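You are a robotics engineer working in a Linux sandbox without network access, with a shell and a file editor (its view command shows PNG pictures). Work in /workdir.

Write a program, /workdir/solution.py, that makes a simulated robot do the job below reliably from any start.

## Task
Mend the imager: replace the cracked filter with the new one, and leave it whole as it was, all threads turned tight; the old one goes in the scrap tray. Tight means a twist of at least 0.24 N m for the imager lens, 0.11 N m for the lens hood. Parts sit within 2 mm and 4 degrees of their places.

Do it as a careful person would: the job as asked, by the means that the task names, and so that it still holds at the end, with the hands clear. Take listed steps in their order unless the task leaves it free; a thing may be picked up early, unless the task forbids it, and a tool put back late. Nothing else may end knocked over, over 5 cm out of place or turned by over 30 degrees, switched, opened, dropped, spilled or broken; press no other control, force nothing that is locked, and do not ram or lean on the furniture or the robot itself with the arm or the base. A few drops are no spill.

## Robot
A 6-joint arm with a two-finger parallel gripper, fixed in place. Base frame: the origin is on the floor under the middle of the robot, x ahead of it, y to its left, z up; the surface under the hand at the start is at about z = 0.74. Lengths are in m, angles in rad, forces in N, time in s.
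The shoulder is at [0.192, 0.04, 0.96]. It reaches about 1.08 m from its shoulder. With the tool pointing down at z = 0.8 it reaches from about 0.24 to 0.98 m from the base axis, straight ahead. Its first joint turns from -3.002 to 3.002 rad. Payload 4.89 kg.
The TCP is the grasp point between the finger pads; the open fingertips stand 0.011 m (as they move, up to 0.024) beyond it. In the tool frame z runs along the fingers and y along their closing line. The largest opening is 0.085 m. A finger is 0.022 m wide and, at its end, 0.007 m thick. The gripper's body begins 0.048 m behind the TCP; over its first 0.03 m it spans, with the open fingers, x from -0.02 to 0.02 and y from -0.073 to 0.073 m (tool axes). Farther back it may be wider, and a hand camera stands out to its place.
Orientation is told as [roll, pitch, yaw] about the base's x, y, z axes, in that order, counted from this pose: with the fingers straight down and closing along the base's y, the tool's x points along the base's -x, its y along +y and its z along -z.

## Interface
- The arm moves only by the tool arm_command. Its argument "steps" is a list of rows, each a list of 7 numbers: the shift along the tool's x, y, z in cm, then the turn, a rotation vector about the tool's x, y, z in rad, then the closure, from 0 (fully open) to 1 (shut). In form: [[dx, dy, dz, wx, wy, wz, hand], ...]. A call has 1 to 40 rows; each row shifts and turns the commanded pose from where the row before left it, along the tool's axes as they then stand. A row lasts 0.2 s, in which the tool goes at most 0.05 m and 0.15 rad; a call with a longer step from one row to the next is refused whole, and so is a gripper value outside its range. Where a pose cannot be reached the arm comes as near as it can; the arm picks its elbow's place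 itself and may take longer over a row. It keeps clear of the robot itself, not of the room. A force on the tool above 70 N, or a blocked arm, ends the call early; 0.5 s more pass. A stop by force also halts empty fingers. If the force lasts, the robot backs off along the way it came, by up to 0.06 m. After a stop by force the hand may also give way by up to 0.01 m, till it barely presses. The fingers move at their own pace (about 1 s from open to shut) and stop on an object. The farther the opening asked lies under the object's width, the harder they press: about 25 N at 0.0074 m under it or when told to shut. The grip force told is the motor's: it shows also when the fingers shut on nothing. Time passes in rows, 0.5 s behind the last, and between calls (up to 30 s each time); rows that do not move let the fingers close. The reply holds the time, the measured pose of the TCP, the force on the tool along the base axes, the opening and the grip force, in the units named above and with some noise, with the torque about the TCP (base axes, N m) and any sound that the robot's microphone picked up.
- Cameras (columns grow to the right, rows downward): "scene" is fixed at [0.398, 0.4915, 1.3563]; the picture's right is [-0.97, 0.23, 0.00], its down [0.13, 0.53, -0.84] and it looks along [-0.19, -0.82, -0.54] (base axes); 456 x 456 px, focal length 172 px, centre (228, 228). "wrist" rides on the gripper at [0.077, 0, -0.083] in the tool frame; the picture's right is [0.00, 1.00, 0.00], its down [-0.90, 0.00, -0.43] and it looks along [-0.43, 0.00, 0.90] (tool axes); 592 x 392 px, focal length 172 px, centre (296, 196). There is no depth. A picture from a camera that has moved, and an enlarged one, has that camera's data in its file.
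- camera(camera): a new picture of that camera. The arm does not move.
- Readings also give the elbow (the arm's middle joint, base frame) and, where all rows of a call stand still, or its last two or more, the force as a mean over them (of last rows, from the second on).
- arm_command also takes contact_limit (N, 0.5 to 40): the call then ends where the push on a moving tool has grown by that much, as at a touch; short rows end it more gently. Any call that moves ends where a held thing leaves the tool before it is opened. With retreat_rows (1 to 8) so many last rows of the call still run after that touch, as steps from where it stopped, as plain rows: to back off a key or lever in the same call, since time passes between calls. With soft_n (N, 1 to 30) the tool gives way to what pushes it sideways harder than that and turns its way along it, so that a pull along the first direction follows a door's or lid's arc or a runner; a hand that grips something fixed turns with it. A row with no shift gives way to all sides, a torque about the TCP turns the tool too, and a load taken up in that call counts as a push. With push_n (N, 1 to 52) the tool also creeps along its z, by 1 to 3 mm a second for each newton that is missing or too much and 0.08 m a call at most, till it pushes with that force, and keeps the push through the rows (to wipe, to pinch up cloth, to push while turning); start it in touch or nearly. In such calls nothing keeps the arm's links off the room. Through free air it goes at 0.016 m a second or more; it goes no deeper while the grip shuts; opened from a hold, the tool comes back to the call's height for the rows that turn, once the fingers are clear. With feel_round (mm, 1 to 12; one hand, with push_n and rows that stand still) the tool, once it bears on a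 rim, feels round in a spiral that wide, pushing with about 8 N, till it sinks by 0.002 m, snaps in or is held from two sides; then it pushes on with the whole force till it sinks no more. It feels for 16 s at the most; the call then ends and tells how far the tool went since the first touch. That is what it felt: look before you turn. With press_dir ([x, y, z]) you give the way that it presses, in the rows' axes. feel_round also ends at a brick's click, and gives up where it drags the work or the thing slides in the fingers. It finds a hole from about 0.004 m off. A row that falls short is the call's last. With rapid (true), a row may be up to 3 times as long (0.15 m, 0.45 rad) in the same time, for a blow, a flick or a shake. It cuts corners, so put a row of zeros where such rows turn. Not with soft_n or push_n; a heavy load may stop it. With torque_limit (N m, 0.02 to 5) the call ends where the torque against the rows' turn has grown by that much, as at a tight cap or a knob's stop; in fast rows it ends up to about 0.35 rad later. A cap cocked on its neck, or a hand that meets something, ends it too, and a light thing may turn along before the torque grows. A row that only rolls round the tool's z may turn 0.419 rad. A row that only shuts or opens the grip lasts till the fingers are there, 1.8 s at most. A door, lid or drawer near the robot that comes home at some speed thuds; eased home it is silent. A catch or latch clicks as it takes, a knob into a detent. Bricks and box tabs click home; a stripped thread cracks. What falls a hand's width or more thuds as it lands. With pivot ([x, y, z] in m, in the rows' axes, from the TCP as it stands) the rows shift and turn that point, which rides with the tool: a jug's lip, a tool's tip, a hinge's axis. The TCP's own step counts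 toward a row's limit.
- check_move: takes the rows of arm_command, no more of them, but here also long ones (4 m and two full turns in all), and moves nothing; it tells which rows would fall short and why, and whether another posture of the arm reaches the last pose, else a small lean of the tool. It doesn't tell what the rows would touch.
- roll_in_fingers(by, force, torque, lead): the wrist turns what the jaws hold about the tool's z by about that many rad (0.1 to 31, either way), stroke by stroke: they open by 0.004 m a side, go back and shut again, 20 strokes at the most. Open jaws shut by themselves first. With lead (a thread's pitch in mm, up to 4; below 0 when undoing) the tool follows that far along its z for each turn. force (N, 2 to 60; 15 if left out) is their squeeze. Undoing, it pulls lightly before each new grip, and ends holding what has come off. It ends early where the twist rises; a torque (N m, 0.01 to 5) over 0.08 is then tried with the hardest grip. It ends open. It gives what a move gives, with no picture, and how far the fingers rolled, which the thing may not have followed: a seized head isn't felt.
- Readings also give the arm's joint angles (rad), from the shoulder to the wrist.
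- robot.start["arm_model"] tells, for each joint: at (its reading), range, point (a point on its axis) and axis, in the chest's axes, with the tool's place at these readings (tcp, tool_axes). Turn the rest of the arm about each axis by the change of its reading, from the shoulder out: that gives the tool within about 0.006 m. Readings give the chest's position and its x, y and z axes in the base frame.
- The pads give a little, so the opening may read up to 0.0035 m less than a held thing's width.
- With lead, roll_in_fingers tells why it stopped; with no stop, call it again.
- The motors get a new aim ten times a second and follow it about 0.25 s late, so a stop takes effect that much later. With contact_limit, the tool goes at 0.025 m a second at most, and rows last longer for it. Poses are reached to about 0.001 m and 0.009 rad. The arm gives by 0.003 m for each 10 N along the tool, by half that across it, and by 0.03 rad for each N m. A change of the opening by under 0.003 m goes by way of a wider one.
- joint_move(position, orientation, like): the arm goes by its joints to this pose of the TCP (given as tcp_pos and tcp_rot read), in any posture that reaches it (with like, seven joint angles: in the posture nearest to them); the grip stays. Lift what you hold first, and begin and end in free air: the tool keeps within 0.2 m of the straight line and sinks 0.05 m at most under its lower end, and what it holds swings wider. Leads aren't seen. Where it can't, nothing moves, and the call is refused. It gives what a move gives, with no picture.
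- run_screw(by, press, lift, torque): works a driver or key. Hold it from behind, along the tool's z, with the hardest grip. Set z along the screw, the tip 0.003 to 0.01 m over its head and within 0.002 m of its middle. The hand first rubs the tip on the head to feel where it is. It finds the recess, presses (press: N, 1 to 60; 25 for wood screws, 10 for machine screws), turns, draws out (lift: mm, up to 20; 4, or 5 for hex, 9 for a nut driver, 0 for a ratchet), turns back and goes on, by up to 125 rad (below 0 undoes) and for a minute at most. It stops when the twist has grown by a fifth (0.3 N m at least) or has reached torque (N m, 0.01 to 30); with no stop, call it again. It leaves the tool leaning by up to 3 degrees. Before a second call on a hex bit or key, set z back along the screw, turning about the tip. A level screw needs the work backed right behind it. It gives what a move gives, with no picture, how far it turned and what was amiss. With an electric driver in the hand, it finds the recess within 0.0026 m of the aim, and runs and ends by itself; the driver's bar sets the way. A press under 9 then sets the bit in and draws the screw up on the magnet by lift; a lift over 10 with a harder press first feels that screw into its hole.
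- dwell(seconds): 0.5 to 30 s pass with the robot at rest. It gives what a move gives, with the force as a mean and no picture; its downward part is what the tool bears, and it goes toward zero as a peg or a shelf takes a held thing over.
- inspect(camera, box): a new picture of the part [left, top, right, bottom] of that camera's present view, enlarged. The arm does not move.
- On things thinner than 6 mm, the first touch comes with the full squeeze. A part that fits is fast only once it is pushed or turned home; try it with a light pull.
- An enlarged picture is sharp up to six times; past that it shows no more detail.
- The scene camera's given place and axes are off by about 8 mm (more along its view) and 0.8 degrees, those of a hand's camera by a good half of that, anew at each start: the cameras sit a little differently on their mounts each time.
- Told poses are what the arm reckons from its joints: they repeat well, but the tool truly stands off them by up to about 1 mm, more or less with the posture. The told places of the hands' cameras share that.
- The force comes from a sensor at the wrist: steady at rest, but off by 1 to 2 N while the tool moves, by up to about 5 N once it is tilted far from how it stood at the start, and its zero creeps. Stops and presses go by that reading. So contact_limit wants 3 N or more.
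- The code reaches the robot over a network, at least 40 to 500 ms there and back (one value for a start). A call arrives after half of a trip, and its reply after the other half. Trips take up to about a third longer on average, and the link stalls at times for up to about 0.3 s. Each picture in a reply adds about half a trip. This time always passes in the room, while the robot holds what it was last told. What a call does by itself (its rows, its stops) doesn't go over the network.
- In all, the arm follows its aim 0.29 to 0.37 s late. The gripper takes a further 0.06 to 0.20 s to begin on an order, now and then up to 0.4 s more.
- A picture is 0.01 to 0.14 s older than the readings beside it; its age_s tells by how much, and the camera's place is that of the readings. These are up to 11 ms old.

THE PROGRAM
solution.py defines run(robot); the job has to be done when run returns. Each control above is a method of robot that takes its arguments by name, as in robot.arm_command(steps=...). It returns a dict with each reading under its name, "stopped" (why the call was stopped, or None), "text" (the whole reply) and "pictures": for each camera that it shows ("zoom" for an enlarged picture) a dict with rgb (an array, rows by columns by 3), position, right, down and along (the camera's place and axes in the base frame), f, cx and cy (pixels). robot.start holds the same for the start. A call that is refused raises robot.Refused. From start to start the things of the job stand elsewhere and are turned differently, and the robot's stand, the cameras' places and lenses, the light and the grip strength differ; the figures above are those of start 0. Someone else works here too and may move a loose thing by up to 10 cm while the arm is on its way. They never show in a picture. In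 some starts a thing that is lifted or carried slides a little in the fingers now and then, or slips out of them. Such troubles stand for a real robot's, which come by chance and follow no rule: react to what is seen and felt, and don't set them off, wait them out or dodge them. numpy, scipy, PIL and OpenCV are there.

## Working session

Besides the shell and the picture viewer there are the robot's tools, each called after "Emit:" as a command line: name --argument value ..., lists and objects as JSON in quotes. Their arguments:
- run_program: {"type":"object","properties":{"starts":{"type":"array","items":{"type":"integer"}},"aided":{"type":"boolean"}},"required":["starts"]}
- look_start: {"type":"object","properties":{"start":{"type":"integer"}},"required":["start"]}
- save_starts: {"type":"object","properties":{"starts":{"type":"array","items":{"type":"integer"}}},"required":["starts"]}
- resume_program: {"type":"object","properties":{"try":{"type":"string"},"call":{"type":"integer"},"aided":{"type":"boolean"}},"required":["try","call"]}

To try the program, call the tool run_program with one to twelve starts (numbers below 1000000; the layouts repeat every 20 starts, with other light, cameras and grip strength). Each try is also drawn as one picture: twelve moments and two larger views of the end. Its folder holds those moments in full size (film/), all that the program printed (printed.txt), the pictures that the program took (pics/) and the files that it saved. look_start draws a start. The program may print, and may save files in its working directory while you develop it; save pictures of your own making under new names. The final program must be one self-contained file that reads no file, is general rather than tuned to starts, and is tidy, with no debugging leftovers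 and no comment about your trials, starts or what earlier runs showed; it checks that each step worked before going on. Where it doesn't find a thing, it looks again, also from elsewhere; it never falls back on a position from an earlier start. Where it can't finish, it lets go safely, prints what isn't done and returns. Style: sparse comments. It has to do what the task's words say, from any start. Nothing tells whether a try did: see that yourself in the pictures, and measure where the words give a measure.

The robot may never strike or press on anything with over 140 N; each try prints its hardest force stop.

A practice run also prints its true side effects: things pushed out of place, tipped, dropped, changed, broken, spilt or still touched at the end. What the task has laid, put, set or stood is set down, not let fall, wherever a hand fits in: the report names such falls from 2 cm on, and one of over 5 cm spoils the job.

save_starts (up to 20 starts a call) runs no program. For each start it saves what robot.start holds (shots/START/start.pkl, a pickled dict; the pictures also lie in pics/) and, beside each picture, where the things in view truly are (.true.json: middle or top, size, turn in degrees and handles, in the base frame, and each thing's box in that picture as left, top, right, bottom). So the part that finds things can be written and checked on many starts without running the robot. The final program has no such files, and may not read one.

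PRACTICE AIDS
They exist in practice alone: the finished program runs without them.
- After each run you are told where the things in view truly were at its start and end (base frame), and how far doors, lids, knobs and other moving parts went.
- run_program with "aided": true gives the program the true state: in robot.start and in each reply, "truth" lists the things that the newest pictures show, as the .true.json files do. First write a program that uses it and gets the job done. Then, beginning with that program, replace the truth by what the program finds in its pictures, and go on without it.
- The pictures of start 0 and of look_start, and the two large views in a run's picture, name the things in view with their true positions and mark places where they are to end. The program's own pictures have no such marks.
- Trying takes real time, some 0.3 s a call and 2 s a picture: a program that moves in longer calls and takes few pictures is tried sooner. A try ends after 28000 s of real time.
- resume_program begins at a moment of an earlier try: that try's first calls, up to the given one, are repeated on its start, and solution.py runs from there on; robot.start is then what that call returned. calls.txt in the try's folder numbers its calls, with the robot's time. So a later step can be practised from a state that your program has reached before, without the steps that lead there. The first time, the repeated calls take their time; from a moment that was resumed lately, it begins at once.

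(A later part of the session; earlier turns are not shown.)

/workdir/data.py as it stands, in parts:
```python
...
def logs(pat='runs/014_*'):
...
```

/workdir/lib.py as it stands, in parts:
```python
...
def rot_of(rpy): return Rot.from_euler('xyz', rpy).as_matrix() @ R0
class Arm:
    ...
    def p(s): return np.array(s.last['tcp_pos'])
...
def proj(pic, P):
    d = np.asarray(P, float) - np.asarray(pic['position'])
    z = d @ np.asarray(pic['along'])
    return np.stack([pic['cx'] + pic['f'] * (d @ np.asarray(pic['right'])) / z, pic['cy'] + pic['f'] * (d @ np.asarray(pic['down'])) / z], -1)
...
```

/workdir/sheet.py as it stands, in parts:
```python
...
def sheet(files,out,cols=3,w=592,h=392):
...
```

View /workdir/v/a.png

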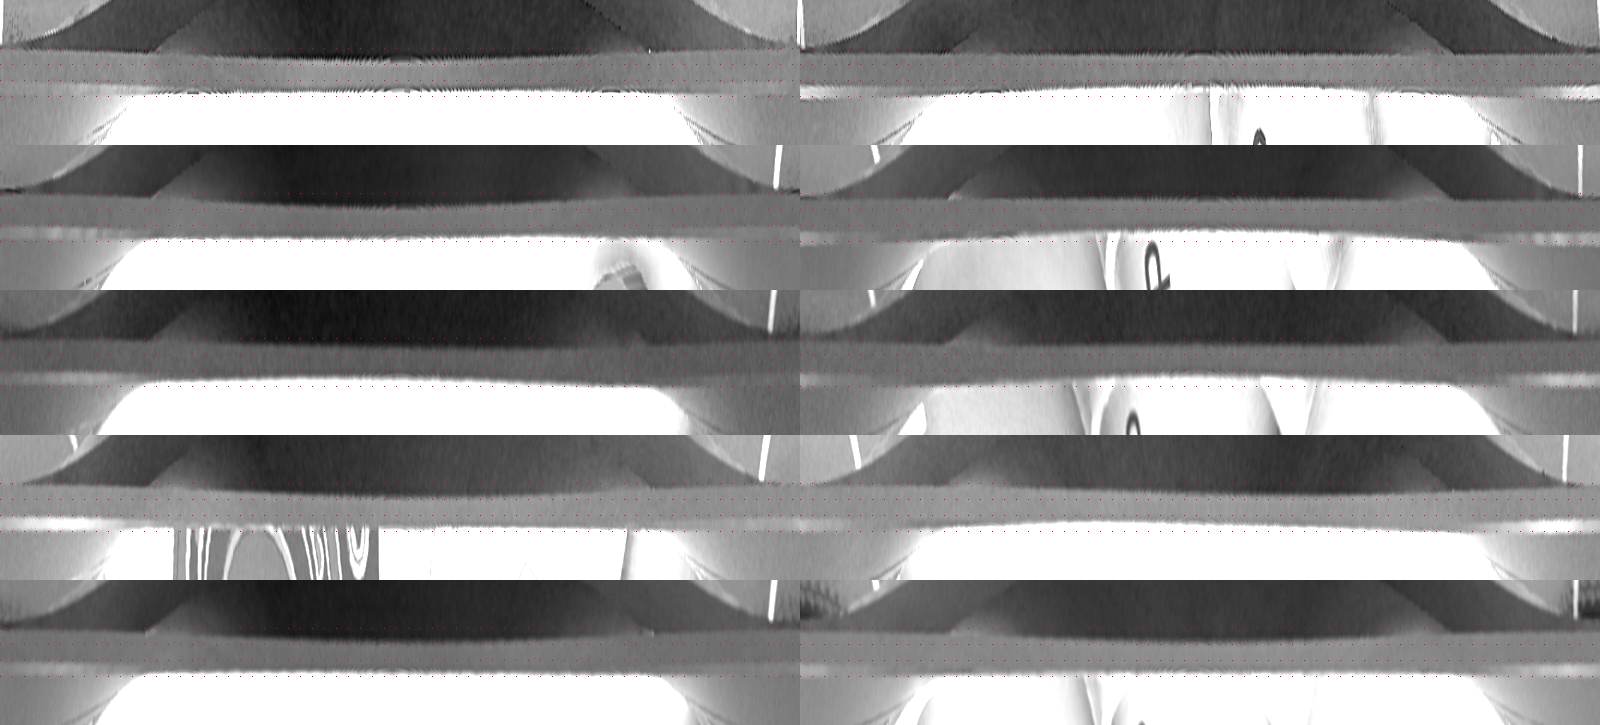

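```bash
cd /workdir && ls && cat lib.py && cat vis.py && cat data.py && cat t_cal.py
```

```text
data.py
ex1.py
ex10.py
ex2.py
ex3.py
ex4.py
ex5.py
ex6.py
ex7.py
ex8.py
ex9.py
lib.py
pics
runs
sheet.py
shots
solution.py
start0
t_cal.py
t_prof.py
v
vis.py
import numpy as np, cv2, pickle
from scipy.spatial.transform import Rotation as Rot
np.set_printoptions(precision=4, suppress=True, linewidth=200)
R0 = np.diag([-1.0, 1.0, -1.0])
def rot_of(rpy): return Rot.from_euler('xyz', rpy).as_matrix() @ R0
class Arm:
    def __init__(s, robot, hand=0.0):
        s.r = robot; s.last = robot.start; s.hand = hand
    @property
    def p(s): return np.array(s.last['tcp_pos'])
    @property
    def rpy(s):
        r, p, y = s.last['tcp_rot']; q = s.last['joint angles']
        return np.array([r, p, y + 2*np.pi*round((q[0]-q[6]-y)/(2*np.pi))])
    def note(s, r, tag=''):
        s.last = r
        print(f"{tag} t={r['t']} p={s.p} rpy={s.rpy.round(3)} F={r.get('mean force', r['contact_force'])} M={r['wrist_torque']} w={r['gripper_width']} g={r['grasp_force']}")
        extra=[l for l in r['text'].split('\n') if not l.startswith(('t:','tcp_','contact_force','wrist_torque','gripper_w','grasp_f','joint angles','elbow','chest','mean force','joints allow'))]
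        if extra: print('    ', extra)
        return r
    def cmd(s, rows, tag='cmd', **kw):
        rows=[[float(x) for x in r] for r in rows]
        s.hand=rows[-1][6]
        return s.note(s.r.arm_command(steps=rows, **kw), tag)
    def go(s, p=None, yaw=None, pitch=0.0, hand=None, step=0.04, turn=0.12, tag='go', still=0, fine=0, **kw):
        p = s.p if p is None else np.array(p, float)
        e1 = np.array([0, pitch, s.rpy[2] if yaw is None else yaw])
        hand = s.hand if hand is None else hand
        for k in range(1+fine):
            p0, e0 = s.p, s.rpy
            if k and np.linalg.norm(p-p0)<0.0003 and np.abs(e1-e0).max()<0.003: break
            n = max(1, int(np.ceil(max(np.linalg.norm(p - p0) / step, np.linalg.norm(e1-e0) / turn))))
            Rs = [rot_of(e0+(e1-e0)*i/n) for i in range(n+1)]
            rows = [[*(Rs[i].T @ (p-p0)/n*100), *Rot.from_matrix(Rs[i].T@Rs[i+1]).as_rotvec(), hand] for i in range(n)]
            rows += [[0,0,0,0,0,0,hand]]*still
            for i in range(0, len(rows), 40):
                r = s.cmd(rows[i:i+40], tag, **kw)
                if r['stopped']: return r
        return r
    def dz(s, d, step=0.01, still=0, tag='dz', **kw):
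        n=max(1,int(np.ceil(abs(d)/step-1e-6)))
        return s.cmd([[0,0,-d/n*100,0,0,0,s.hand]]*n+[[0,0,0,0,0,0,s.hand]]*still, tag, **kw)
    def grip(s, hand): return s.cmd([[0,0,0,0,0,0,hand]], 'grip')
def proj(pic, P):
    d = np.asarray(P, float) - np.asarray(pic['position'])
    z = d @ np.asarray(pic['along'])
    return np.stack([pic['cx'] + pic['f'] * (d @ np.asarray(pic['right'])) / z, pic['cy'] + pic['f'] * (d @ np.asarray(pic['down'])) / z], -1)
def zoom(robot, pic, P, half, cam='wrist'):
    u, v = proj(pic, P)
    h, w = pic['rgb'].shape[:2]
    l = int(np.clip(u - half, 0, w - 2 * half)); t = int(np.clip(v - half, 0, h - 2 * half))
    r = robot.inspect(camera=cam, box=[l, t, l + 2 * half, t + 2 * half])
    return r['pictures']['zoom']
def truth(r):
    return {x['name']: x for x in r['truth']}
def show(r, *names):
    T = truth(r)
    print('      T', '; '.join(f"{n[:10]} {T[n]['centre']} {T[n]['yaw']} {T[n]['tilt']}" for n in names or ('lens hood','imager lens','cracked filter','new filter') if n in T))
def shot(robot): 
    r = robot.camera(camera='wrist'); return r['pictures']['wrist']
def tshow(robot, *names):
    r = robot.camera(camera='wrist')
    if 'truth' in r: show(r, *names)
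    return r['pictures']['wrist']
def twist(a, d, n, names=('lens hood','imager lens')):
    y0=a.rpy[2]; out=[]
    for i in range(n):
        r=a.r.arm_command(steps=[[0,0,0,0,0,d,a.hand]]+[[0,0,0,0,0,0,a.hand]]*2)
        a.last=r; T=truth(r)
        extra=[l for l in r['text'].split('\n') if not l.startswith(('t:','tcp_','contact_force','wrist_torque','gripper_w','grasp_f','joint angles','elbow','chest','mean force','joints allow'))]
        out.append(f"{y0-a.rpy[2]:.2f}:{r['wrist_torque'][2]}:"+'/'.join(str(int(T[k]['yaw'])) for k in names if k in T)+(str(extra) if extra else ''))
    print('twist', ' '.join(out))
import cv2
import numpy as np
from scipy import ndimage
from scipy.optimize import least_squares
from scipy.spatial import cKDTree
from scipy.spatial.transform import Rotation

UP = np.array([0.0, 0.0, 1.0])


class Part:
    """A round part; rim lists (radius, sign of the outward step, seen all round) of its top face."""

    def __init__(self, name, radius, height, rim, red):
        self.name, self.radius, self.height, self.rim, self.red = name, radius, height, rim, red


HOOD = Part("lens hood", 0.025, 0.036, [(0.025, 1, False), (0.0222, 1, True)], False)
FILTER = Part("filter", 0.020, 0.014, [(0.0198, -1, True), (0.0153, 1, True)], True)


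class View:
    """A picture with its camera; mount is the camera's shift and turn off its told pose."""

    def __init__(self, pic, mount=np.zeros(6)):
        self.rgb = np.asarray(pic["rgb"], np.float32)
        self.f, self.c = pic["f"], np.array([pic["cx"], pic["cy"]]) - 0.5
        u, _, vt = np.linalg.svd(np.array([pic["right"], pic["down"], pic["along"]], float).T)
        self.told = np.array(pic["position"], float), u @ vt
        self.adjust(mount)

    def adjust(self, mount):
        pos, axes = self.told
        self.pos = pos + axes @ mount[:3]
        self.axes = axes @ Rotation.from_rotvec(mount[3:]).as_matrix()

    def project(self, points):
        d = (points - self.pos) @ self.axes
        return self.c + self.f * d[..., :2] / np.maximum(d[..., 2:], 1e-4)

    def rays(self, uv):
        d = (uv - self.c) / self.f
        return np.concatenate([d, np.ones_like(d[..., :1])], -1) @ self.axes.T

    def on_plane(self, uv, point, normal=UP):
        d = self.rays(uv)
        return self.pos + d * ((point - self.pos) @ normal / (d @ normal))[..., None]

    def sample(self, image, points):
        uv = self.project(points)
        flat = uv.reshape(-1, 2)
        values = ndimage.map_coordinates(image, [flat[:, 1], flat[:, 0]], order=1, cval=np.nan)
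        return values.reshape(uv.shape[:-1])

    def shade(self, part, blur):
        image = self.rgb[..., 0] - self.rgb[..., 1] if part.red else self.rgb.mean(2)
        return cv2.GaussianBlur(image, (0, 0), blur)


def spokes(axis, count):
    a = np.cross(axis, [1.0, 0, 0] if abs(axis[0]) < 0.9 else [0, 1.0, 0])
    a /= np.linalg.norm(a)
    t = np.arange(count) * 2 * np.pi / count
    return np.outer(np.cos(t), a) + np.outer(np.sin(t), np.cross(axis, a))


def rim_spokes(view, centre, axis, whole, count):
    out = spokes(axis, count)
    return out if whole else out[out @ (view.pos - centre) < 0.015]


def rim_search(view, part, centres, axes):
    """The (score, centre, axis) at which the part's rim shows best."""
    pixel = np.linalg.norm(centres.mean(0) - view.pos) / view.f
    image = view.shade(part, max(0.8, 0.0004 / pixel))
    gap, best = max(0.0011, 1.2 * pixel), (-1.0, None, None)
    for axis in axes:
        total, count = 0.0, 0
        for radius, sign, whole in part.rim:
            out = rim_spokes(view, centres.mean(0), axis, whole, 36)
            inner = view.sample(image, centres[:, None] + out * (radius - gap))
            outer = view.sample(image, centres[:, None] + out * (radius + gap))
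            scale = 30.0 if part.red else 3.0 + 0.3 * np.minimum(inner, outer)
            total += np.nan_to_num(np.tanh(sign * (outer - inner) / scale)).sum(1)
            count += len(out)
        k = np.argmax(total)
        if total[k] / count > best[0]:
            best = total[k] / count, centres[k], axis
    return best


def rim_edges(view, part, centre, axis, reach):
    """Pixels on the rim's edges near this pose, and the radius that each belongs to."""
    image = view.shade(part, 0.9)
    offsets = np.linspace(-reach, reach, 41)
    pixels, radii = [], []
    for radius, sign, whole in part.rim:
        out = rim_spokes(view, centre, axis, whole, 120)
        profile = view.sample(image, centre + out[:, None] * (radius + offsets)[:, None])
        slope = np.nan_to_num(sign * ndimage.gaussian_filter1d(profile, 1.5, axis=1, order=1))
        k = slope.argmax(1)
        near = np.clip(slope - 0.6 * slope.max(1, keepdims=True), 0, None) * (abs(np.arange(41) - k[:, None]) <= 6)
        good = (k > 1) & (k < 39) & (slope.clip(0).sum(1) > (12 if part.red else 4))
        found = radius + near[good] @ offsets / near[good].sum(1)
        pixels.append(view.project(centre + out[good] * found[:, None]))
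        radii.append(np.full(good.sum(), radius))
    return np.concatenate(pixels), np.concatenate(radii)


def rim_misfit(view, edges, centre, axis):
    return np.linalg.norm(view.on_plane(edges[0], centre, axis) - centre, axis=1) - edges[1]


def rim_fit(view, part, centre, axis, shifts, turns=()):
    """Refines a pose along these shifts and about these turns; gives it with the share of rim that fits."""
    shifts, turns = np.reshape(shifts, (-1, 3)), np.reshape(turns, (-1, 3))

    def pose(x):
        return (centre + x[:len(shifts)] @ shifts / 1000,
                Rotation.from_rotvec(x[len(shifts):] @ turns / 20).apply(axis))

    x = np.zeros(len(shifts) + len(turns))
    for reach in (0.0015, 0.0012, 0.001):
        edges = rim_edges(view, part, *pose(x), reach)
        if len(edges[1]) < 30:
            return centre, axis, 0.0
        x = least_squares(lambda y: 1000 * rim_misfit(view, edges, *pose(y)), x, loss="cauchy", f_scale=0.25).x
    wanted = sum(len(rim_spokes(view, *pose(x), whole, 120)) for _, _, whole in part.rim)
    return *pose(x), (abs(rim_misfit(view, edges, *pose(x))) < 0.0005).sum() / wanted


def lattice(*spans):
    """Points of a grid; each span is (direction, from, to, step)."""
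    points = np.zeros((1, 3))
    for direction, low, high, step in spans:
        steps = np.arange(low, high + step / 2, step)[:, None] * np.asarray(direction, float)
        points = (points[:, None] + steps).reshape(-1, 3)
    return points


def find_upright(view, part, guess, reach, depth=0.0):
    """The middle of the top of an upright part near the guess, and how well its rim fits."""
    sight = (guess - view.pos) / abs(guess[2] - view.pos[2])
    grid = lattice(((1, 0, 0), -reach, reach, 0.001), ((0, 1, 0), -reach, reach, 0.001),
                   (sight, -depth, depth, 0.004))
    _, centre, _ = rim_search(view, part, guess + grid, [UP])
    centre, _, share = rim_fit(view, part, centre, UP, np.eye(3)[:3 if depth else 2])
    return centre, share


def calibrate(views, centres, height):
    """The camera's mount and the hood's axis, from views all round of its top at a known height."""
    edges = [rim_edges(v, HOOD, c, UP, 0.001) for v, c in zip(views, centres)]

    def misfit(x):
        for view in views:
            view.adjust(x[:6] / 1000)
        centre = np.array([x[6] / 1000, x[7] / 1000, height])
        rim = [1000 * rim_misfit(v, e, centre, UP) for v, e in zip(views, edges)]
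        return np.concatenate(rim + [x[:6] / [15, 15, 15, 25, 25, 25]])

    x = np.concatenate([np.zeros(6), 1000 * np.mean(centres, 0)[:2]])
    x = least_squares(misfit, x).x
    x = least_squares(misfit, x, loss="cauchy", f_scale=0.25).x
    return x[:6] / 1000, np.array([x[6] / 1000, x[7] / 1000, height]), float(np.median(abs(misfit(x)))) / 1000
import pickle,glob,numpy as np
def logs(pat='runs/014_*'):
    for d in sorted(glob.glob(pat)):
        L=pickle.load(open(d+'/log.pkl','rb'))
        T={}
        for p in L:
            for t in p['truth'] or []:
                if t['name']=='leaflet':
                    hood=[x for q in L for x in q['truth'] if x['name']=='lens hood'][0]
                    if np.linalg.norm(np.subtract(t['centre'],hood['centre']))>0.45: continue
                T.setdefault(t['name'],t)
        yield d,L,T
from data import *; from vis import *; import time
np.set_printoptions(precision=2,suppress=True,linewidth=200)
for d,L,T in logs():
    top=np.array(T['lens hood']['centre'])+[0,0,0.018]
    t=time.time()
    V=[View(p) for p in L if p['tag']=='cal']
    F=[find_upright(v,HOOD,top,0.012,0.008) for v in V]
    m,c,e=calibrate(V,[f[0] for f in F],0.882)
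    G=[rim_fit(v,HOOD,c,UP,np.eye(3),np.eye(3)[:2]) for v in V]
    # radii
    rr=[]
    for v in V:
        ed=rim_edges(v,HOOD,c,UP,0.001); mf=rim_misfit(v,ed,c,UP)
        rr.append([np.median(mf[ed[1]==r[0]])*1000 for r in HOOD.rim])
    nf=np.array(T['new filter']['centre'])+[0,0,0.007]
    v=View([p for p in L if p['tag']=='newz'][0],m); n,s=find_upright(v,FILTER,nf,0.012)
    ed=rim_edges(v,FILTER,n,UP,0.001); mf=rim_misfit(v,ed,n,UP)
    print(d[-2:],m*1000,'axis',(c-top)*1000,'res %.3f'%(e*1000),'share',np.array([f[1] for f in F]).min().round(2),'rad',np.mean(rr,0),'maxdev',np.abs([g[0]-c for g in G]).max(0)*1000,'tilt',np.degrees(np.abs([g[1][:2] for g in G]).max()).round(1),'| new',(n-nf)[:2]*1000,round(s,2),np.array([np.median(mf[ed[1]==r[0]])*1000 for r in FILTER.rim]),'%.1fs'%(time.time()-t))
```

```bash
cd /workdir && ls runs runs/014_* | head -80; cat ex10.py; cat sheet.py; cat shots/0/pics/*wrist*.true.json | head -150
```

```text
runs:
002_start2
003_start2
004_start2
005_start2
006_start2
007_start2
008_start2
009_start2
010_start2
011_start7
012_start0
012_start1
012_start11
012_start12
012_start13
012_start4
013_start11
014_start20
014_start21
014_start24
014_start25
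014_start26
014_start30
014_start31
014_start32
014_start33
014_start37

runs/014_start20:
calls.txt
film
film.png
log.pkl
pics
printed.txt
solution.py

runs/014_start21:
calls.txt
film
film.png
log.pkl
pics
printed.txt
solution.py

runs/014_start24:
calls.txt
film
film.png
log.pkl
pics
printed.txt
solution.py

runs/014_start25:
calls.txt
film
film.png
log.pkl
pics
printed.txt
solution.py

runs/014_start26:
calls.txt
film
film.png
log.pkl
pics
printed.txt
solution.py

runs/014_start30:
calls.txt
film
film.png
log.pkl
pics
LOG=[]
def rec(a, tag, r, cam):
    p=dict(r['pictures'][cam]); l=a.last; p.update(tag=tag, tcp=l['tcp_pos'], rot=l['tcp_rot'], q=l['joint angles'], w=l['gripper_width'], truth=r.get('truth'))
    LOG.append(p); return p
def run(robot):
    a = Arm(robot,0.0)
    a.note=lambda r,tag='': (setattr(a,'last',r), r)[1]
    rec(a,'start',robot.start,'wrist'); rec(a,'scene',robot.start,'scene')
    c = np.array(truth(robot.start)['lens hood']['centre'])
    p=a.p; p[2]=1.15
    q1=a.last['joint angles'][0]
    for d in (-1.6,0,1.6):
        a.go(p,q1+d); rec(a,'pan',robot.camera(camera='wrist'),'wrist')
    a.go([c[0],c[1],1.10],None)
    q1=a.last['joint angles'][0]
    for d in (2.35,0.8,-0.8,-2.35):
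        y=q1+d; side=np.array([-np.sin(y),np.cos(y),0])
        a.go(np.array([c[0],c[1],1.08])-0.018*side,y,still=1); rec(a,'map',robot.camera(camera='wrist'),'wrist')
        a.cmd([[0,3.6,0,0,0,0,0],[0]*7,[0]*7]); rec(a,'map2',robot.camera(camera='wrist'),'wrist')
    top=np.array([c[0],c[1],0.882])
    for d,z,fw,side in ((-2.35,0.95,0,0),(-0.8,0.91,0,0),(0.8,0.95,0.03,0.03),(2.35,0.91,0,0),(0.8,0.91,0,0),(0,0.93,0.04,-0.03)):
        y=q1+d
        a.go([c[0]+fw*np.cos(y)-side*np.sin(y),c[1]+fw*np.sin(y)+side*np.cos(y),z],y,still=2)
        pic=shot(robot); u,v=proj(pic,top)
        r=robot.inspect(camera='wrist',box=[int(u-75),int(v-50),int(u+76),int(v+50)])
        rec(a,'cal',r,'zoom')
    a.go([c[0],c[1],0.92],q1,hand=0.53,fine=1)
    r=a.dz(-0.025,0.002,contact_limit=3)
    print('touch',r['tcp_pos'],r['gripper_width'],r['contact_force'],bool(r['stopped']))
    a.dz(0.05,0.04)
    n=truth(a.last).get('new filter')
    for p in LOG:
        for t in p['truth']:
            if t['name']=='new filter': n=t
    n=np.array(n['centre'])
    a.go([n[0],n[1],0.96],q1,hand=0.25,still=1)
    pic=rec(a,'new',robot.camera(camera='wrist'),'wrist'); u,v=proj(pic,n)
    rec(a,'newz',robot.inspect(camera='wrist',box=[int(u-50),int(v-33),int(u+50),int(v+33)]),'zoom')
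    pickle.dump(LOG,open('log.pkl','wb'))
import sys,cv2,numpy as np,glob,os
def sheet(files,out,cols=3,w=592,h=392):
    ims=[]
    for f in files:
        im=cv2.imread(f) if isinstance(f,str) else f
        s=min(w/im.shape[1],h/im.shape[0]); im=cv2.resize(im,None,fx=s,fy=s,interpolation=cv2.INTER_AREA if s<1 else cv2.INTER_CUBIC)
        c=np.zeros((h,w,3),np.uint8); c[:im.shape[0],:im.shape[1]]=im[:h,:w]
        if isinstance(f,str): cv2.putText(c,os.path.basename(f)[:-4],(4,16),0,0.5,(0,255,0),1)
        ims.append(c)
    while len(ims)%cols: ims.append(ims[0]*0)
    cv2.imwrite(out,np.vstack([np.hstack(ims[i:i+cols]) for i in range(0,len(ims),cols)]))
if __name__=='__main__':
    sheet(sys.argv[3:],sys.argv[1],int(sys.argv[2]))
{"time_s": 0.0, "things": [{"name": "new filter", "centre": [0.237, -0.527, 0.747], "size": [0.04, 0.04, 0.014], "yaw": 93.0, "tilt": 0, "foot_top_z": [0.74, 0.754], "box": [222, 103, 243, 124]}, {"name": "lamp ring", "centre": [0.485, -0.544, 0.803], "size": [0.058, 0.058, 0.01], "yaw": 180.0, "tilt": 0, "foot_top_z": [0.798, 0.808], "box": [221, 215, 246, 234]}, {"name": "imager lens", "centre": [0.485, -0.544, 0.832], "size": [0.041, 0.041, 0.056], "yaw": 180.0, "tilt": 0, "foot_top_z": [0.804, 0.86], "box": [221, 220, 241, 229]}, {"name": "lens hood", "centre": [0.485, -0.544, 0.864], "size": [0.05, 0.05, 0.036], "yaw": 180.0, "tilt": 0, "foot_top_z": [0.846, 0.882], "box": [209, 228, 228, 248]}, {"name": "scrap tray inside", "top": [0.66, -0.534, 0.744], "size": [0.1, 0.08], "yaw": 0.0}, {"name": "brown mailer left inner wall", "centre": [0.093, -0.488, 0.741], "handles": [[0.111, -0.488, 0.741]], "moves": "turns", "axis": [0.0, -1.0, 0.0], "pivot": [0.068, -0.488, 0.741], "now": 0.0, "shut_open": [90.0, 0.0], "box": [214, 7, 270, 46]},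 {"name": "loan battery", "centre": [0.183, -0.614, 0.753], "size": [0.07, 0.04, 0.026], "yaw": -92.0, "tilt": 0, "foot_top_z": [0.74, 0.766], "box": [158, 69, 206, 97]}, {"name": "brown mailer left wall top", "centre": [0.065, -0.488, 0.741], "moves": "turns", "axis": [0.0, -1.0, 0.0], "pivot": [0.063, -0.488, 0.741], "now": -0.0, "shut_open": [90.0, 0.0], "box": [213, 3, 269, 7]}, {"name": "brown mailer left outer wall", "centre": [0.037, -0.488, 0.741], "moves": "turns", "axis": [0.0, -1.0, 0.0], "pivot": [0.011, -0.488, 0.741], "now": -0.0, "shut_open": [90.0, 0.0], "box": [211, 0, 271, 4]}]}
```

```bash
cd /workdir && python3 - <<'E'
from data import *
from sheet import sheet
import cv2
for d,L,T in logs('runs/014_start24'):
    ims=[cv2.cvtColor(np.asarray(p['rgb']).astype(np.uint8),cv2.COLOR_RGB2BGR) for p in L if p['tag'] in('start','scene','pan','map','new','newz')]
    sheet(ims,'v/a.png',3)
    for k,t in T.items(): print(k,{a:b for a,b in t.items() if a in('centre','top','size','yaw')})
E
```

```text
new filter {'centre': [0.527, 0.711, 0.747], 'size': [0.04, 0.04, 0.014], 'yaw': 173.0}
lamp ring {'centre': [0.444, 0.635, 0.803], 'size': [0.058, 0.058, 0.01], 'yaw': -90.0}
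imager lens {'centre': [0.444, 0.635, 0.832], 'size': [0.041, 0.041, 0.056], 'yaw': -90.0}
lens hood {'centre': [0.444, 0.635, 0.864], 'size': [0.05, 0.05, 0.036], 'yaw': -90.0}
cracked filter {'centre': [0.444, 0.635, 0.861], 'size': [0.04, 0.04, 0.014], 'yaw': -90.0}
scrap tray inside {'top': [0.434, 0.81, 0.744], 'size': [0.1, 0.08], 'yaw': 90.0}
scrap tray {'centre': [0.434, 0.81, 0.753], 'size': [0.11, 0.09, 0.026], 'yaw': -90.0}
leaflet {'centre': [0.735, 0.675, 0.873], 'size': [0.42, 0.193, 0.265], 'yaw': -101.0}
loan battery {'centre': [0.514, 0.333, 0.753], 'size': [0.07, 0.04, 0.026], 'yaw': -2.0}
brown mailer left inner wall {'centre': [0.388, 0.243, 0.741]}
```

View /workdir/v/a.png

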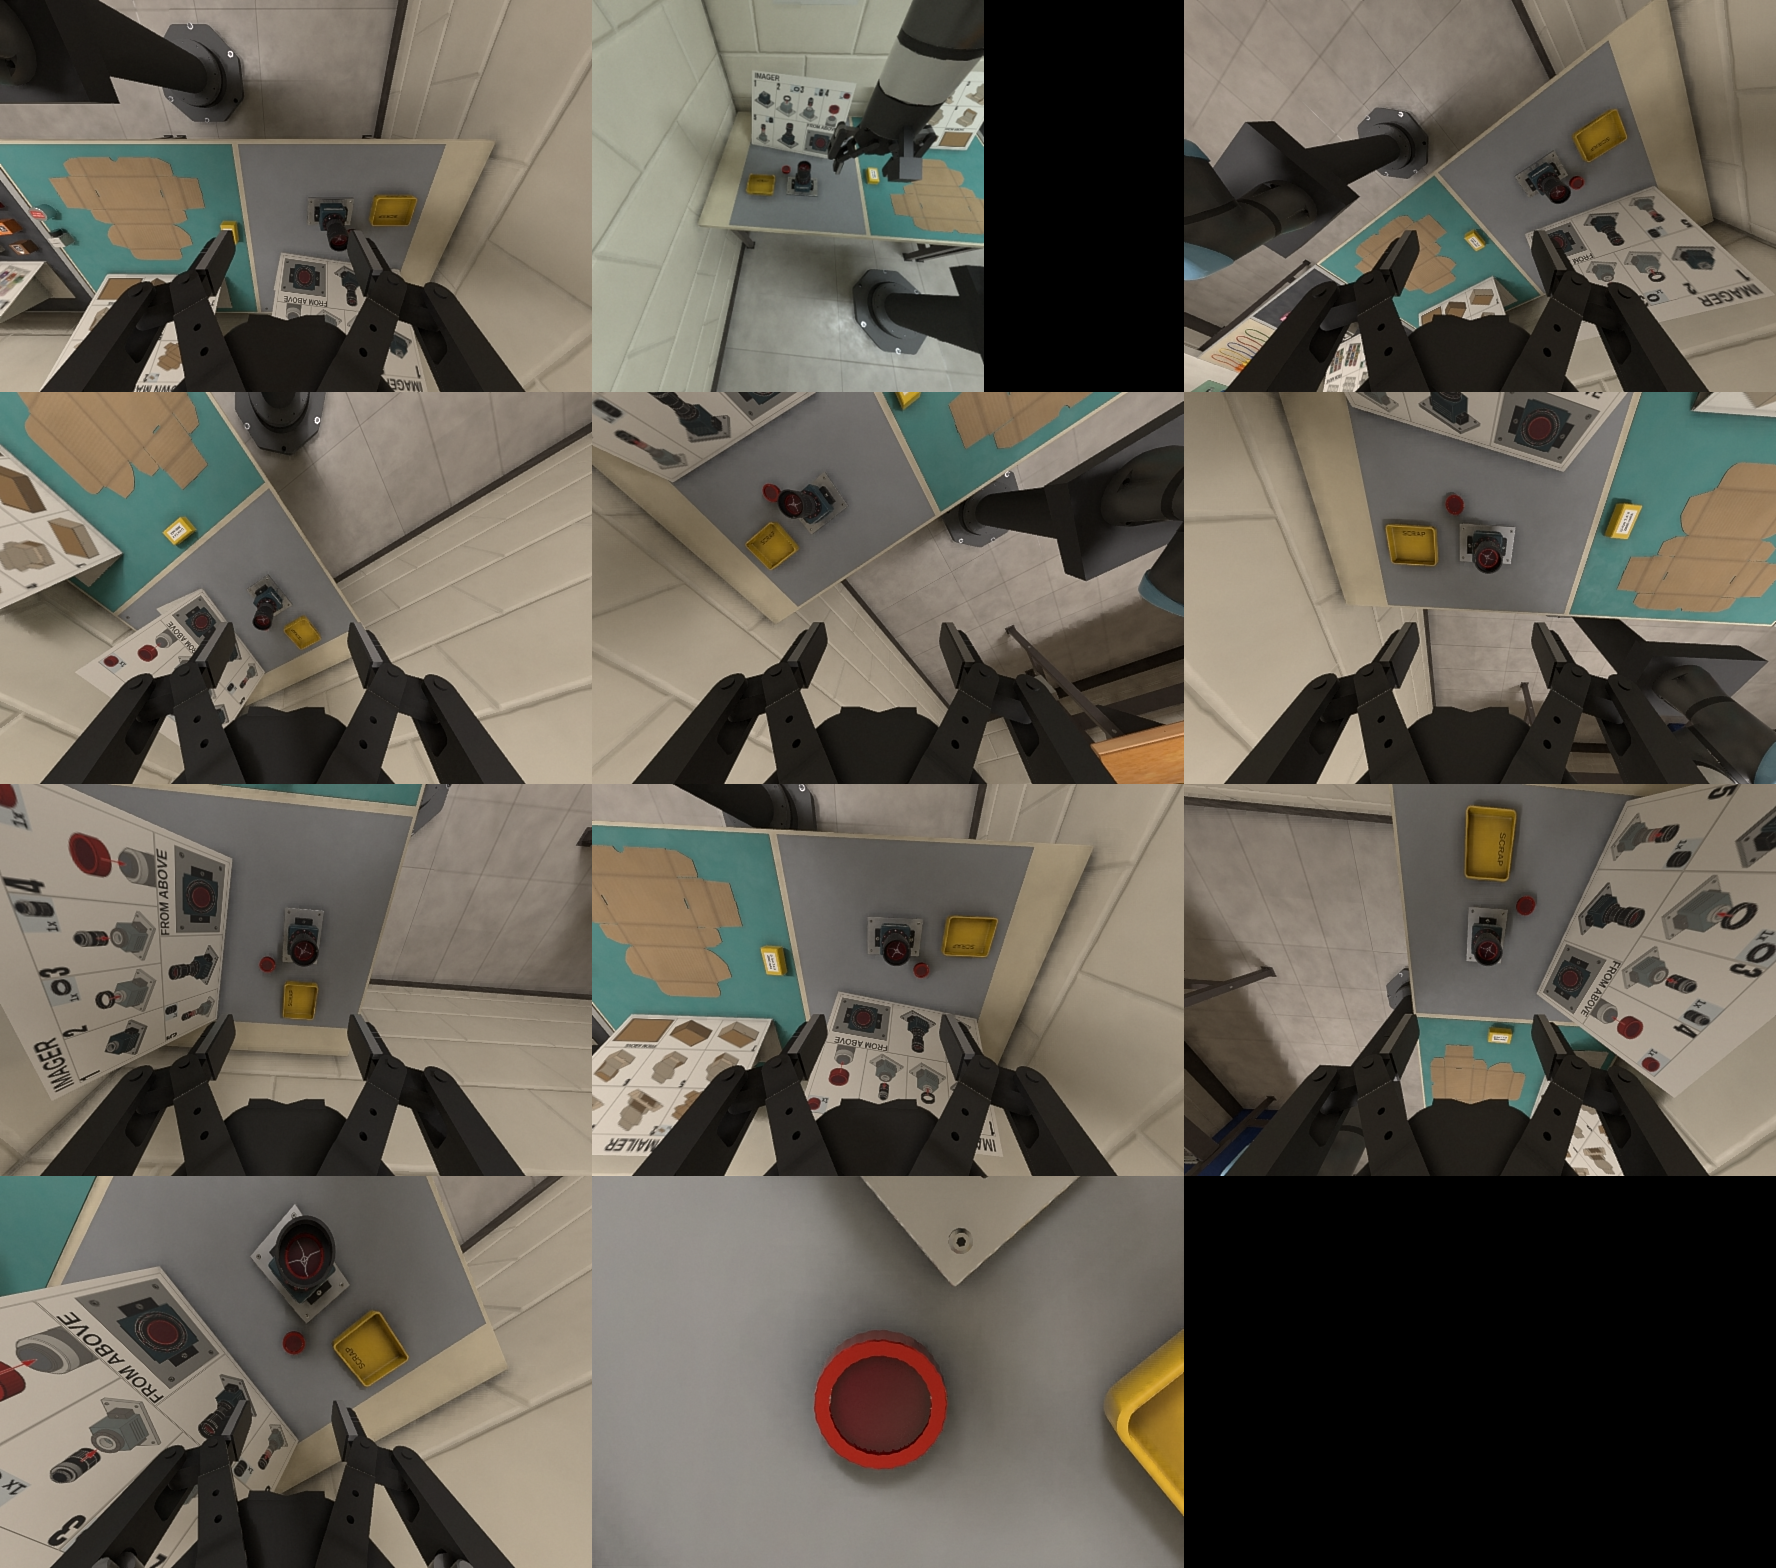

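```bash
cd /workdir && python3 - <<'E'
import pickle,numpy as np
from lib import *
for i in range(20):
    s=pickle.load(open(f'shots/{i}/start.pkl','rb'))
    w=s['pictures']['wrist']; c=s['pictures']['scene']
    R=rot_of(s['tcp_rot'])
    print(i,w['rgb'].shape,round(w['f']),c['rgb'].shape,round(c['f']),(R.T@(np.array(w['position'])-s['tcp_pos'])).round(3),(R.T@w['along']).round(2),np.round(c['position'],2),np.round(s['tcp_pos'],2),s.get('chest position'))
print(s.keys()); print(w.keys()); print(s['arm_model'])
E
ls runs/010_start2/film runs/011_start7/film; cat runs/010_start2/solution.py | tail -40
```

```text
0 (392, 592, 3) 172 (456, 456, 3) 172 [ 0.076  0.    -0.084] [-0.43  0.    0.9 ] [0.4  0.49 1.36] [ 0.32 -0.39  1.06] [-0.0, 0.0001, 0.9601]
1 (392, 592, 3) 172 (456, 456, 3) 204 [ 0.077 -0.001 -0.084] [-0.43  0.    0.9 ] [ 0.4  -0.49  1.51] [0.52 0.2  1.06] [-0.0, 0.0, 0.9601]
2 (392, 592, 3) 172 (456, 456, 3) 200 [ 0.077 -0.    -0.084] [-0.43  0.    0.9 ] [0.06 0.65 1.35] [0.33 0.3  1.05] [-0.0, 0.0001, 0.9599]
3 (392, 592, 3) 172 (456, 456, 3) 180 [ 0.077 -0.    -0.084] [-0.43 -0.    0.9 ] [0.4  0.65 1.51] [0.54 0.25 1.09] [-0.0001, 0.0001, 0.9601]
4 (392, 592, 3) 172 (456, 456, 3) 199 [ 0.076 -0.001 -0.084] [-0.43  0.    0.9 ] [0.06 0.65 1.35] [0.33 0.35 1.11] [-0.0002, -0.0, 0.9601]
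5 (392, 592, 3) 172 (456, 456, 3) 201 [ 0.076  0.    -0.084] [-0.43 -0.    0.9 ] [ 0.05 -0.64  1.52] [0.2  0.42 1.08] [0.0003, -0.0, 0.96]
6 (392, 592, 3) 172 (456, 456, 3) 177 [ 0.076 -0.    -0.084] [-0.43 -0.    0.9 ] [0.22 0.65 1.51] [-0.11  0.51  1.09] [0.0001, -0.0001, 0.96]
7 (392, 592, 3) 172 (456, 456, 3) 212 [ 0.077  0.001 -0.084] [-0.43  0.    0.9 ] [ 0.05 -0.64  1.36] [0.04 0.56 1.1 ] [0.0001, -0.0001, 0.9603]
8 (392, 592, 3) 172 (456, 456, 3) 237 [ 0.077  0.001 -0.083] [-0.43 -0.    0.9 ] [ 0.05 -0.64  1.36] [0.36 0.4  1.14] [0.0001, 0.0, 0.96]
9 (392, 592, 3) 172 (456, 456, 3) 188 [ 0.077 -0.    -0.084] [-0.43  0.    0.9 ] [ 0.05 -0.64  1.36] [0.4  0.46 1.08] [0.0, -0.0, 0.9601]
10 (392, 592, 3) 172 (456, 456, 3) 233 [ 0.076  0.    -0.084] [-0.43  0.    0.9 ] [0.4  0.49 1.52] [ 0.27 -0.59  1.09] [0.0001, 0.0, 0.9599]
11 (392, 592, 3) 172 (456, 456, 3) 188 [ 0.076  0.    -0.083] [-0.43  0.    0.9 ] [ 0.4  -0.64  1.36] [0.54 0.16 1.06] [-0.0001, 0.0, 0.96]
12 (392, 592, 3) 172 (456, 456, 3) 195 [ 0.077  0.    -0.084] [-0.43  0.    0.9 ] [0.06 0.65 1.36] [0.31 0.52 1.06] [-0.0001, 0.0, 0.96]
13 (392, 592, 3) 172 (456, 456, 3) 237 [ 0.077  0.001 -0.084] [-0.43  0.    0.9 ] [0.4  0.65 1.51] [0.15 0.48 1.04] [0.0, 0.0, 0.9599]
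14 (392, 592, 3) 172 (456, 456, 3) 214 [ 0.077  0.    -0.084] [-0.43  0.    0.9 ] [0.06 0.65 1.51] [0.42 0.28 1.13] [-0.0, 0.0, 0.9601]
15 (392, 592, 3) 172 (456, 456, 3) 193 [ 0.076 -0.001 -0.084] [-0.43 -0.    0.9 ] [0.06 0.5  1.51] [0.47 0.32 1.11] [-0.0, -0.0001, 0.96]
16 (392, 592, 3) 172 (456, 456, 3) 207 [ 0.077  0.001 -0.084] [-0.43 -0.    0.9 ] [ 0.05 -0.49  1.36] [0.42 0.43 1.11] [-0.0002, 0.0001, 0.96]
17 (392, 592, 3) 172 (456, 456, 3) 209 [ 0.077 -0.001 -0.084] [-0.43  0.    0.9 ] [ 0.05 -0.64  1.52] [0.28 0.43 1.13] [-0.0002, 0.0001, 0.96]
18 (392, 592, 3) 172 (456, 456, 3) 183 [ 0.077 -0.001 -0.084] [-0.43  0.    0.9 ] [0.06 0.65 1.51] [0.42 0.35 1.05] [0.0001, 0.0, 0.9601]
19 (392, 592, 3) 172 (456, 456, 3) 187 [ 0.077 -0.    -0.084] [-0.43 -0.    0.9 ] [ 0.4  -0.49  1.52] [0.24 0.6  1.06] [-0.0001, 0.0, 0.9601]
dict_keys(['stopped', 'text', 't', 'tcp_pos', 'tcp_rot', 'contact_force', 'wrist_torque', 'gripper_width', 'grasp_force', 'joint angles', 'elbow', 'chest position', 'chest axes', 'pictures', 'arm_model'])
dict_keys(['position', 'right', 'down', 'along', 'f', 'cx', 'cy', 'age_s', 'rgb'])
{'at': [1.06832, 0.29356, 0.0, 1.43414, 1.72735, 1.57097, 1.06797], 'range': [[-2.96706, 2.96706], [-1.65806, 1.95477], [0.0, 0.0], [0.03491, 2.86234], [-1.15192, 4.76475], [-2.96706, 2.96706], [-3.05433, 3.05433]], 'point': [[0.06, 0.0, 0.0], [-0.0609, 0.0665, 0.0], [-0.0609, 0.0665, 0.0], [0.1131, 0.1112, 0.4068], [0.2996, 0.4505, 0.3455], [0.1883, 0.5116, 0.3455], [0.2365, 0.5992, 0.2455]], 'axis': [[0.0, 0.0, 1.0], [-0.8764, 0.4817, 0.0], [0.0, 0.0, 0.0], [-0.8764, 0.4817, 0.0], [0.8764, -0.4817, 0.0], [-0.4817, -0.8764, 0.0005], [0.0, -0.0005, -1.0]], 'slides': [False, False, False, False, False, False, False], 'tcp': [0.2365, 0.5991, 0.1034], 'tool_axes': [[-1.0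, -0.0002, 0.0], [-0.0002, 1.0, -0.0005], [0.0, -0.0005, -1.0]]}
runs/010_start2/film:
00_167s.png
01_177s.png
02_187s.png
03_198s.png
04_209s.png
05_220s.png
06_232s.png
07_245s.png
08_258s.png
09_272s.png
10_288s.png
11_296s.png

runs/011_start7/film:
00_0s.png
01_11s.png
02_27s.png
03_39s.png
04_55s.png
05_67s.png
06_84s.png
07_95s.png
08_113s.png
09_127s.png
10_151s.png
11_163s.png
def proj(pic, P):
    d = np.asarray(P, float) - np.asarray(pic['position'])
    z = d @ np.asarray(pic['along'])
    return np.stack([pic['cx'] + pic['f'] * (d @ np.asarray(pic['right'])) / z, pic['cy'] + pic['f'] * (d @ np.asarray(pic['down'])) / z], -1)
def zoom(robot, pic, P, half, cam='wrist'):
    u, v = proj(pic, P)
    h, w = pic['rgb'].shape[:2]
    l = int(np.clip(u - half, 0, w - 2 * half)); t = int(np.clip(v - half, 0, h - 2 * half))
    r = robot.inspect(camera=cam, box=[l, t, l + 2 * half, t + 2 * half])
    return r['pictures']['zoom']
def truth(r):
    return {x['name']: x for x in r['truth']}
def show(r, *names):
    T = truth(r)
    print('      T', '; '.join(f"{n[:10]} {T[n]['centre']} {T[n]['yaw']} {T[n]['tilt']}" for n in names or ('lens hood','imager lens','cracked filter','new filter') if n in T))
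def shot(robot): 
    r = robot.camera(camera='wrist'); return r['pictures']['wrist']
def tshow(robot, *names):
    r = robot.camera(camera='wrist')
    if 'truth' in r: show(r, *names)
    return r['pictures']['wrist']
def twist(a, d, n, names=('lens hood','imager lens')):
    y0=a.rpy[2]; out=[]
    for i in range(n):
        r=a.r.arm_command(steps=[[0,0,0,0,0,d,a.hand]]+[[0,0,0,0,0,0,a.hand]]*2)
        a.last=r; T=truth(r)
        extra=[l for l in r['text'].split('\n') if not l.startswith(('t:','tcp_','contact_force','wrist_torque','gripper_w','grasp_f','joint angles','elbow','chest','mean force','joints allow'))]
        out.append(f"{y0-a.rpy[2]:.2f}:{r['wrist_torque'][2]}:"+'/'.join(str(int(T[k]['yaw'])) for k in names if k in T)+(str(extra) if extra else ''))
    print('twist', ' '.join(out))
def run(robot):
    a = Arm(robot,0.0)
    c = np.array([0.394,0.635,0.864])
    a.go([c[0],c[1],0.93],0.8,hand=0.3)
    a.go([c[0],c[1],0.85],0.8,fine=2)
    a.grip(0.65)
    tshow(robot)
    twist(a,0.02,20,('imager lens',))
    a.grip(0.3); a.grip(0.65)
    twist(a,-0.03,30,('imager lens',))
    twist(a,0.03,40,('imager lens',))
```

View /workdir/runs/014_start31/film.png

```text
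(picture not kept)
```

```bash
cd /workdir && python3 - <<'E'
import pickle,numpy as np,cv2
from lib import *
from sheet import sheet
ims=[]
for i in (2,4,12,14,16,18):
    s=pickle.load(open(f'shots/{i}/start.pkl','rb'))
    c=s['pictures']['scene']; R=rot_of(s['tcp_rot']); p=np.array(s['tcp_pos'])
    K=5
    im=cv2.resize(cv2.cvtColor(np.asarray(c['rgb']),cv2.COLOR_RGB2BGR),None,fx=K,fy=K,interpolation=cv2.INTER_CUBIC)
    im=np.clip((im/255.)**0.6*255,0,255).astype(np.uint8)
    def box(x0,x1,y,h0,h1,col):
        P=np.array([[x,yy,-h] for x in(x0,x1) for yy in(-y,y) for h in(h0,h1)])@R.T+p
        uv=(proj(c,P)*K).astype(int)
        for a in range(8):
            for b in (1,2,4):
                if a&b==0: cv2.line(im,tuple(uv[a]),tuple(uv[a|b]),col,1,cv2.LINE_AA)
    box(-0.02,0.02,0.073,0.048,0.078,(0,255,0)); box(0.055,0.10,0.022,0.075,0.12,(0,0,255)); box(-0.011,0.011,0.05,-0.011,0.02,(255,255,0))
    u,v=(proj(c,p+[0,0,0.08])*K).astype(int)
    ims.append(im[max(v-250,0):v+250,max(u-290,0):u+290])
sheet(ims,'v/a.png',3,580,500)
E
```

```text
(no output)
```

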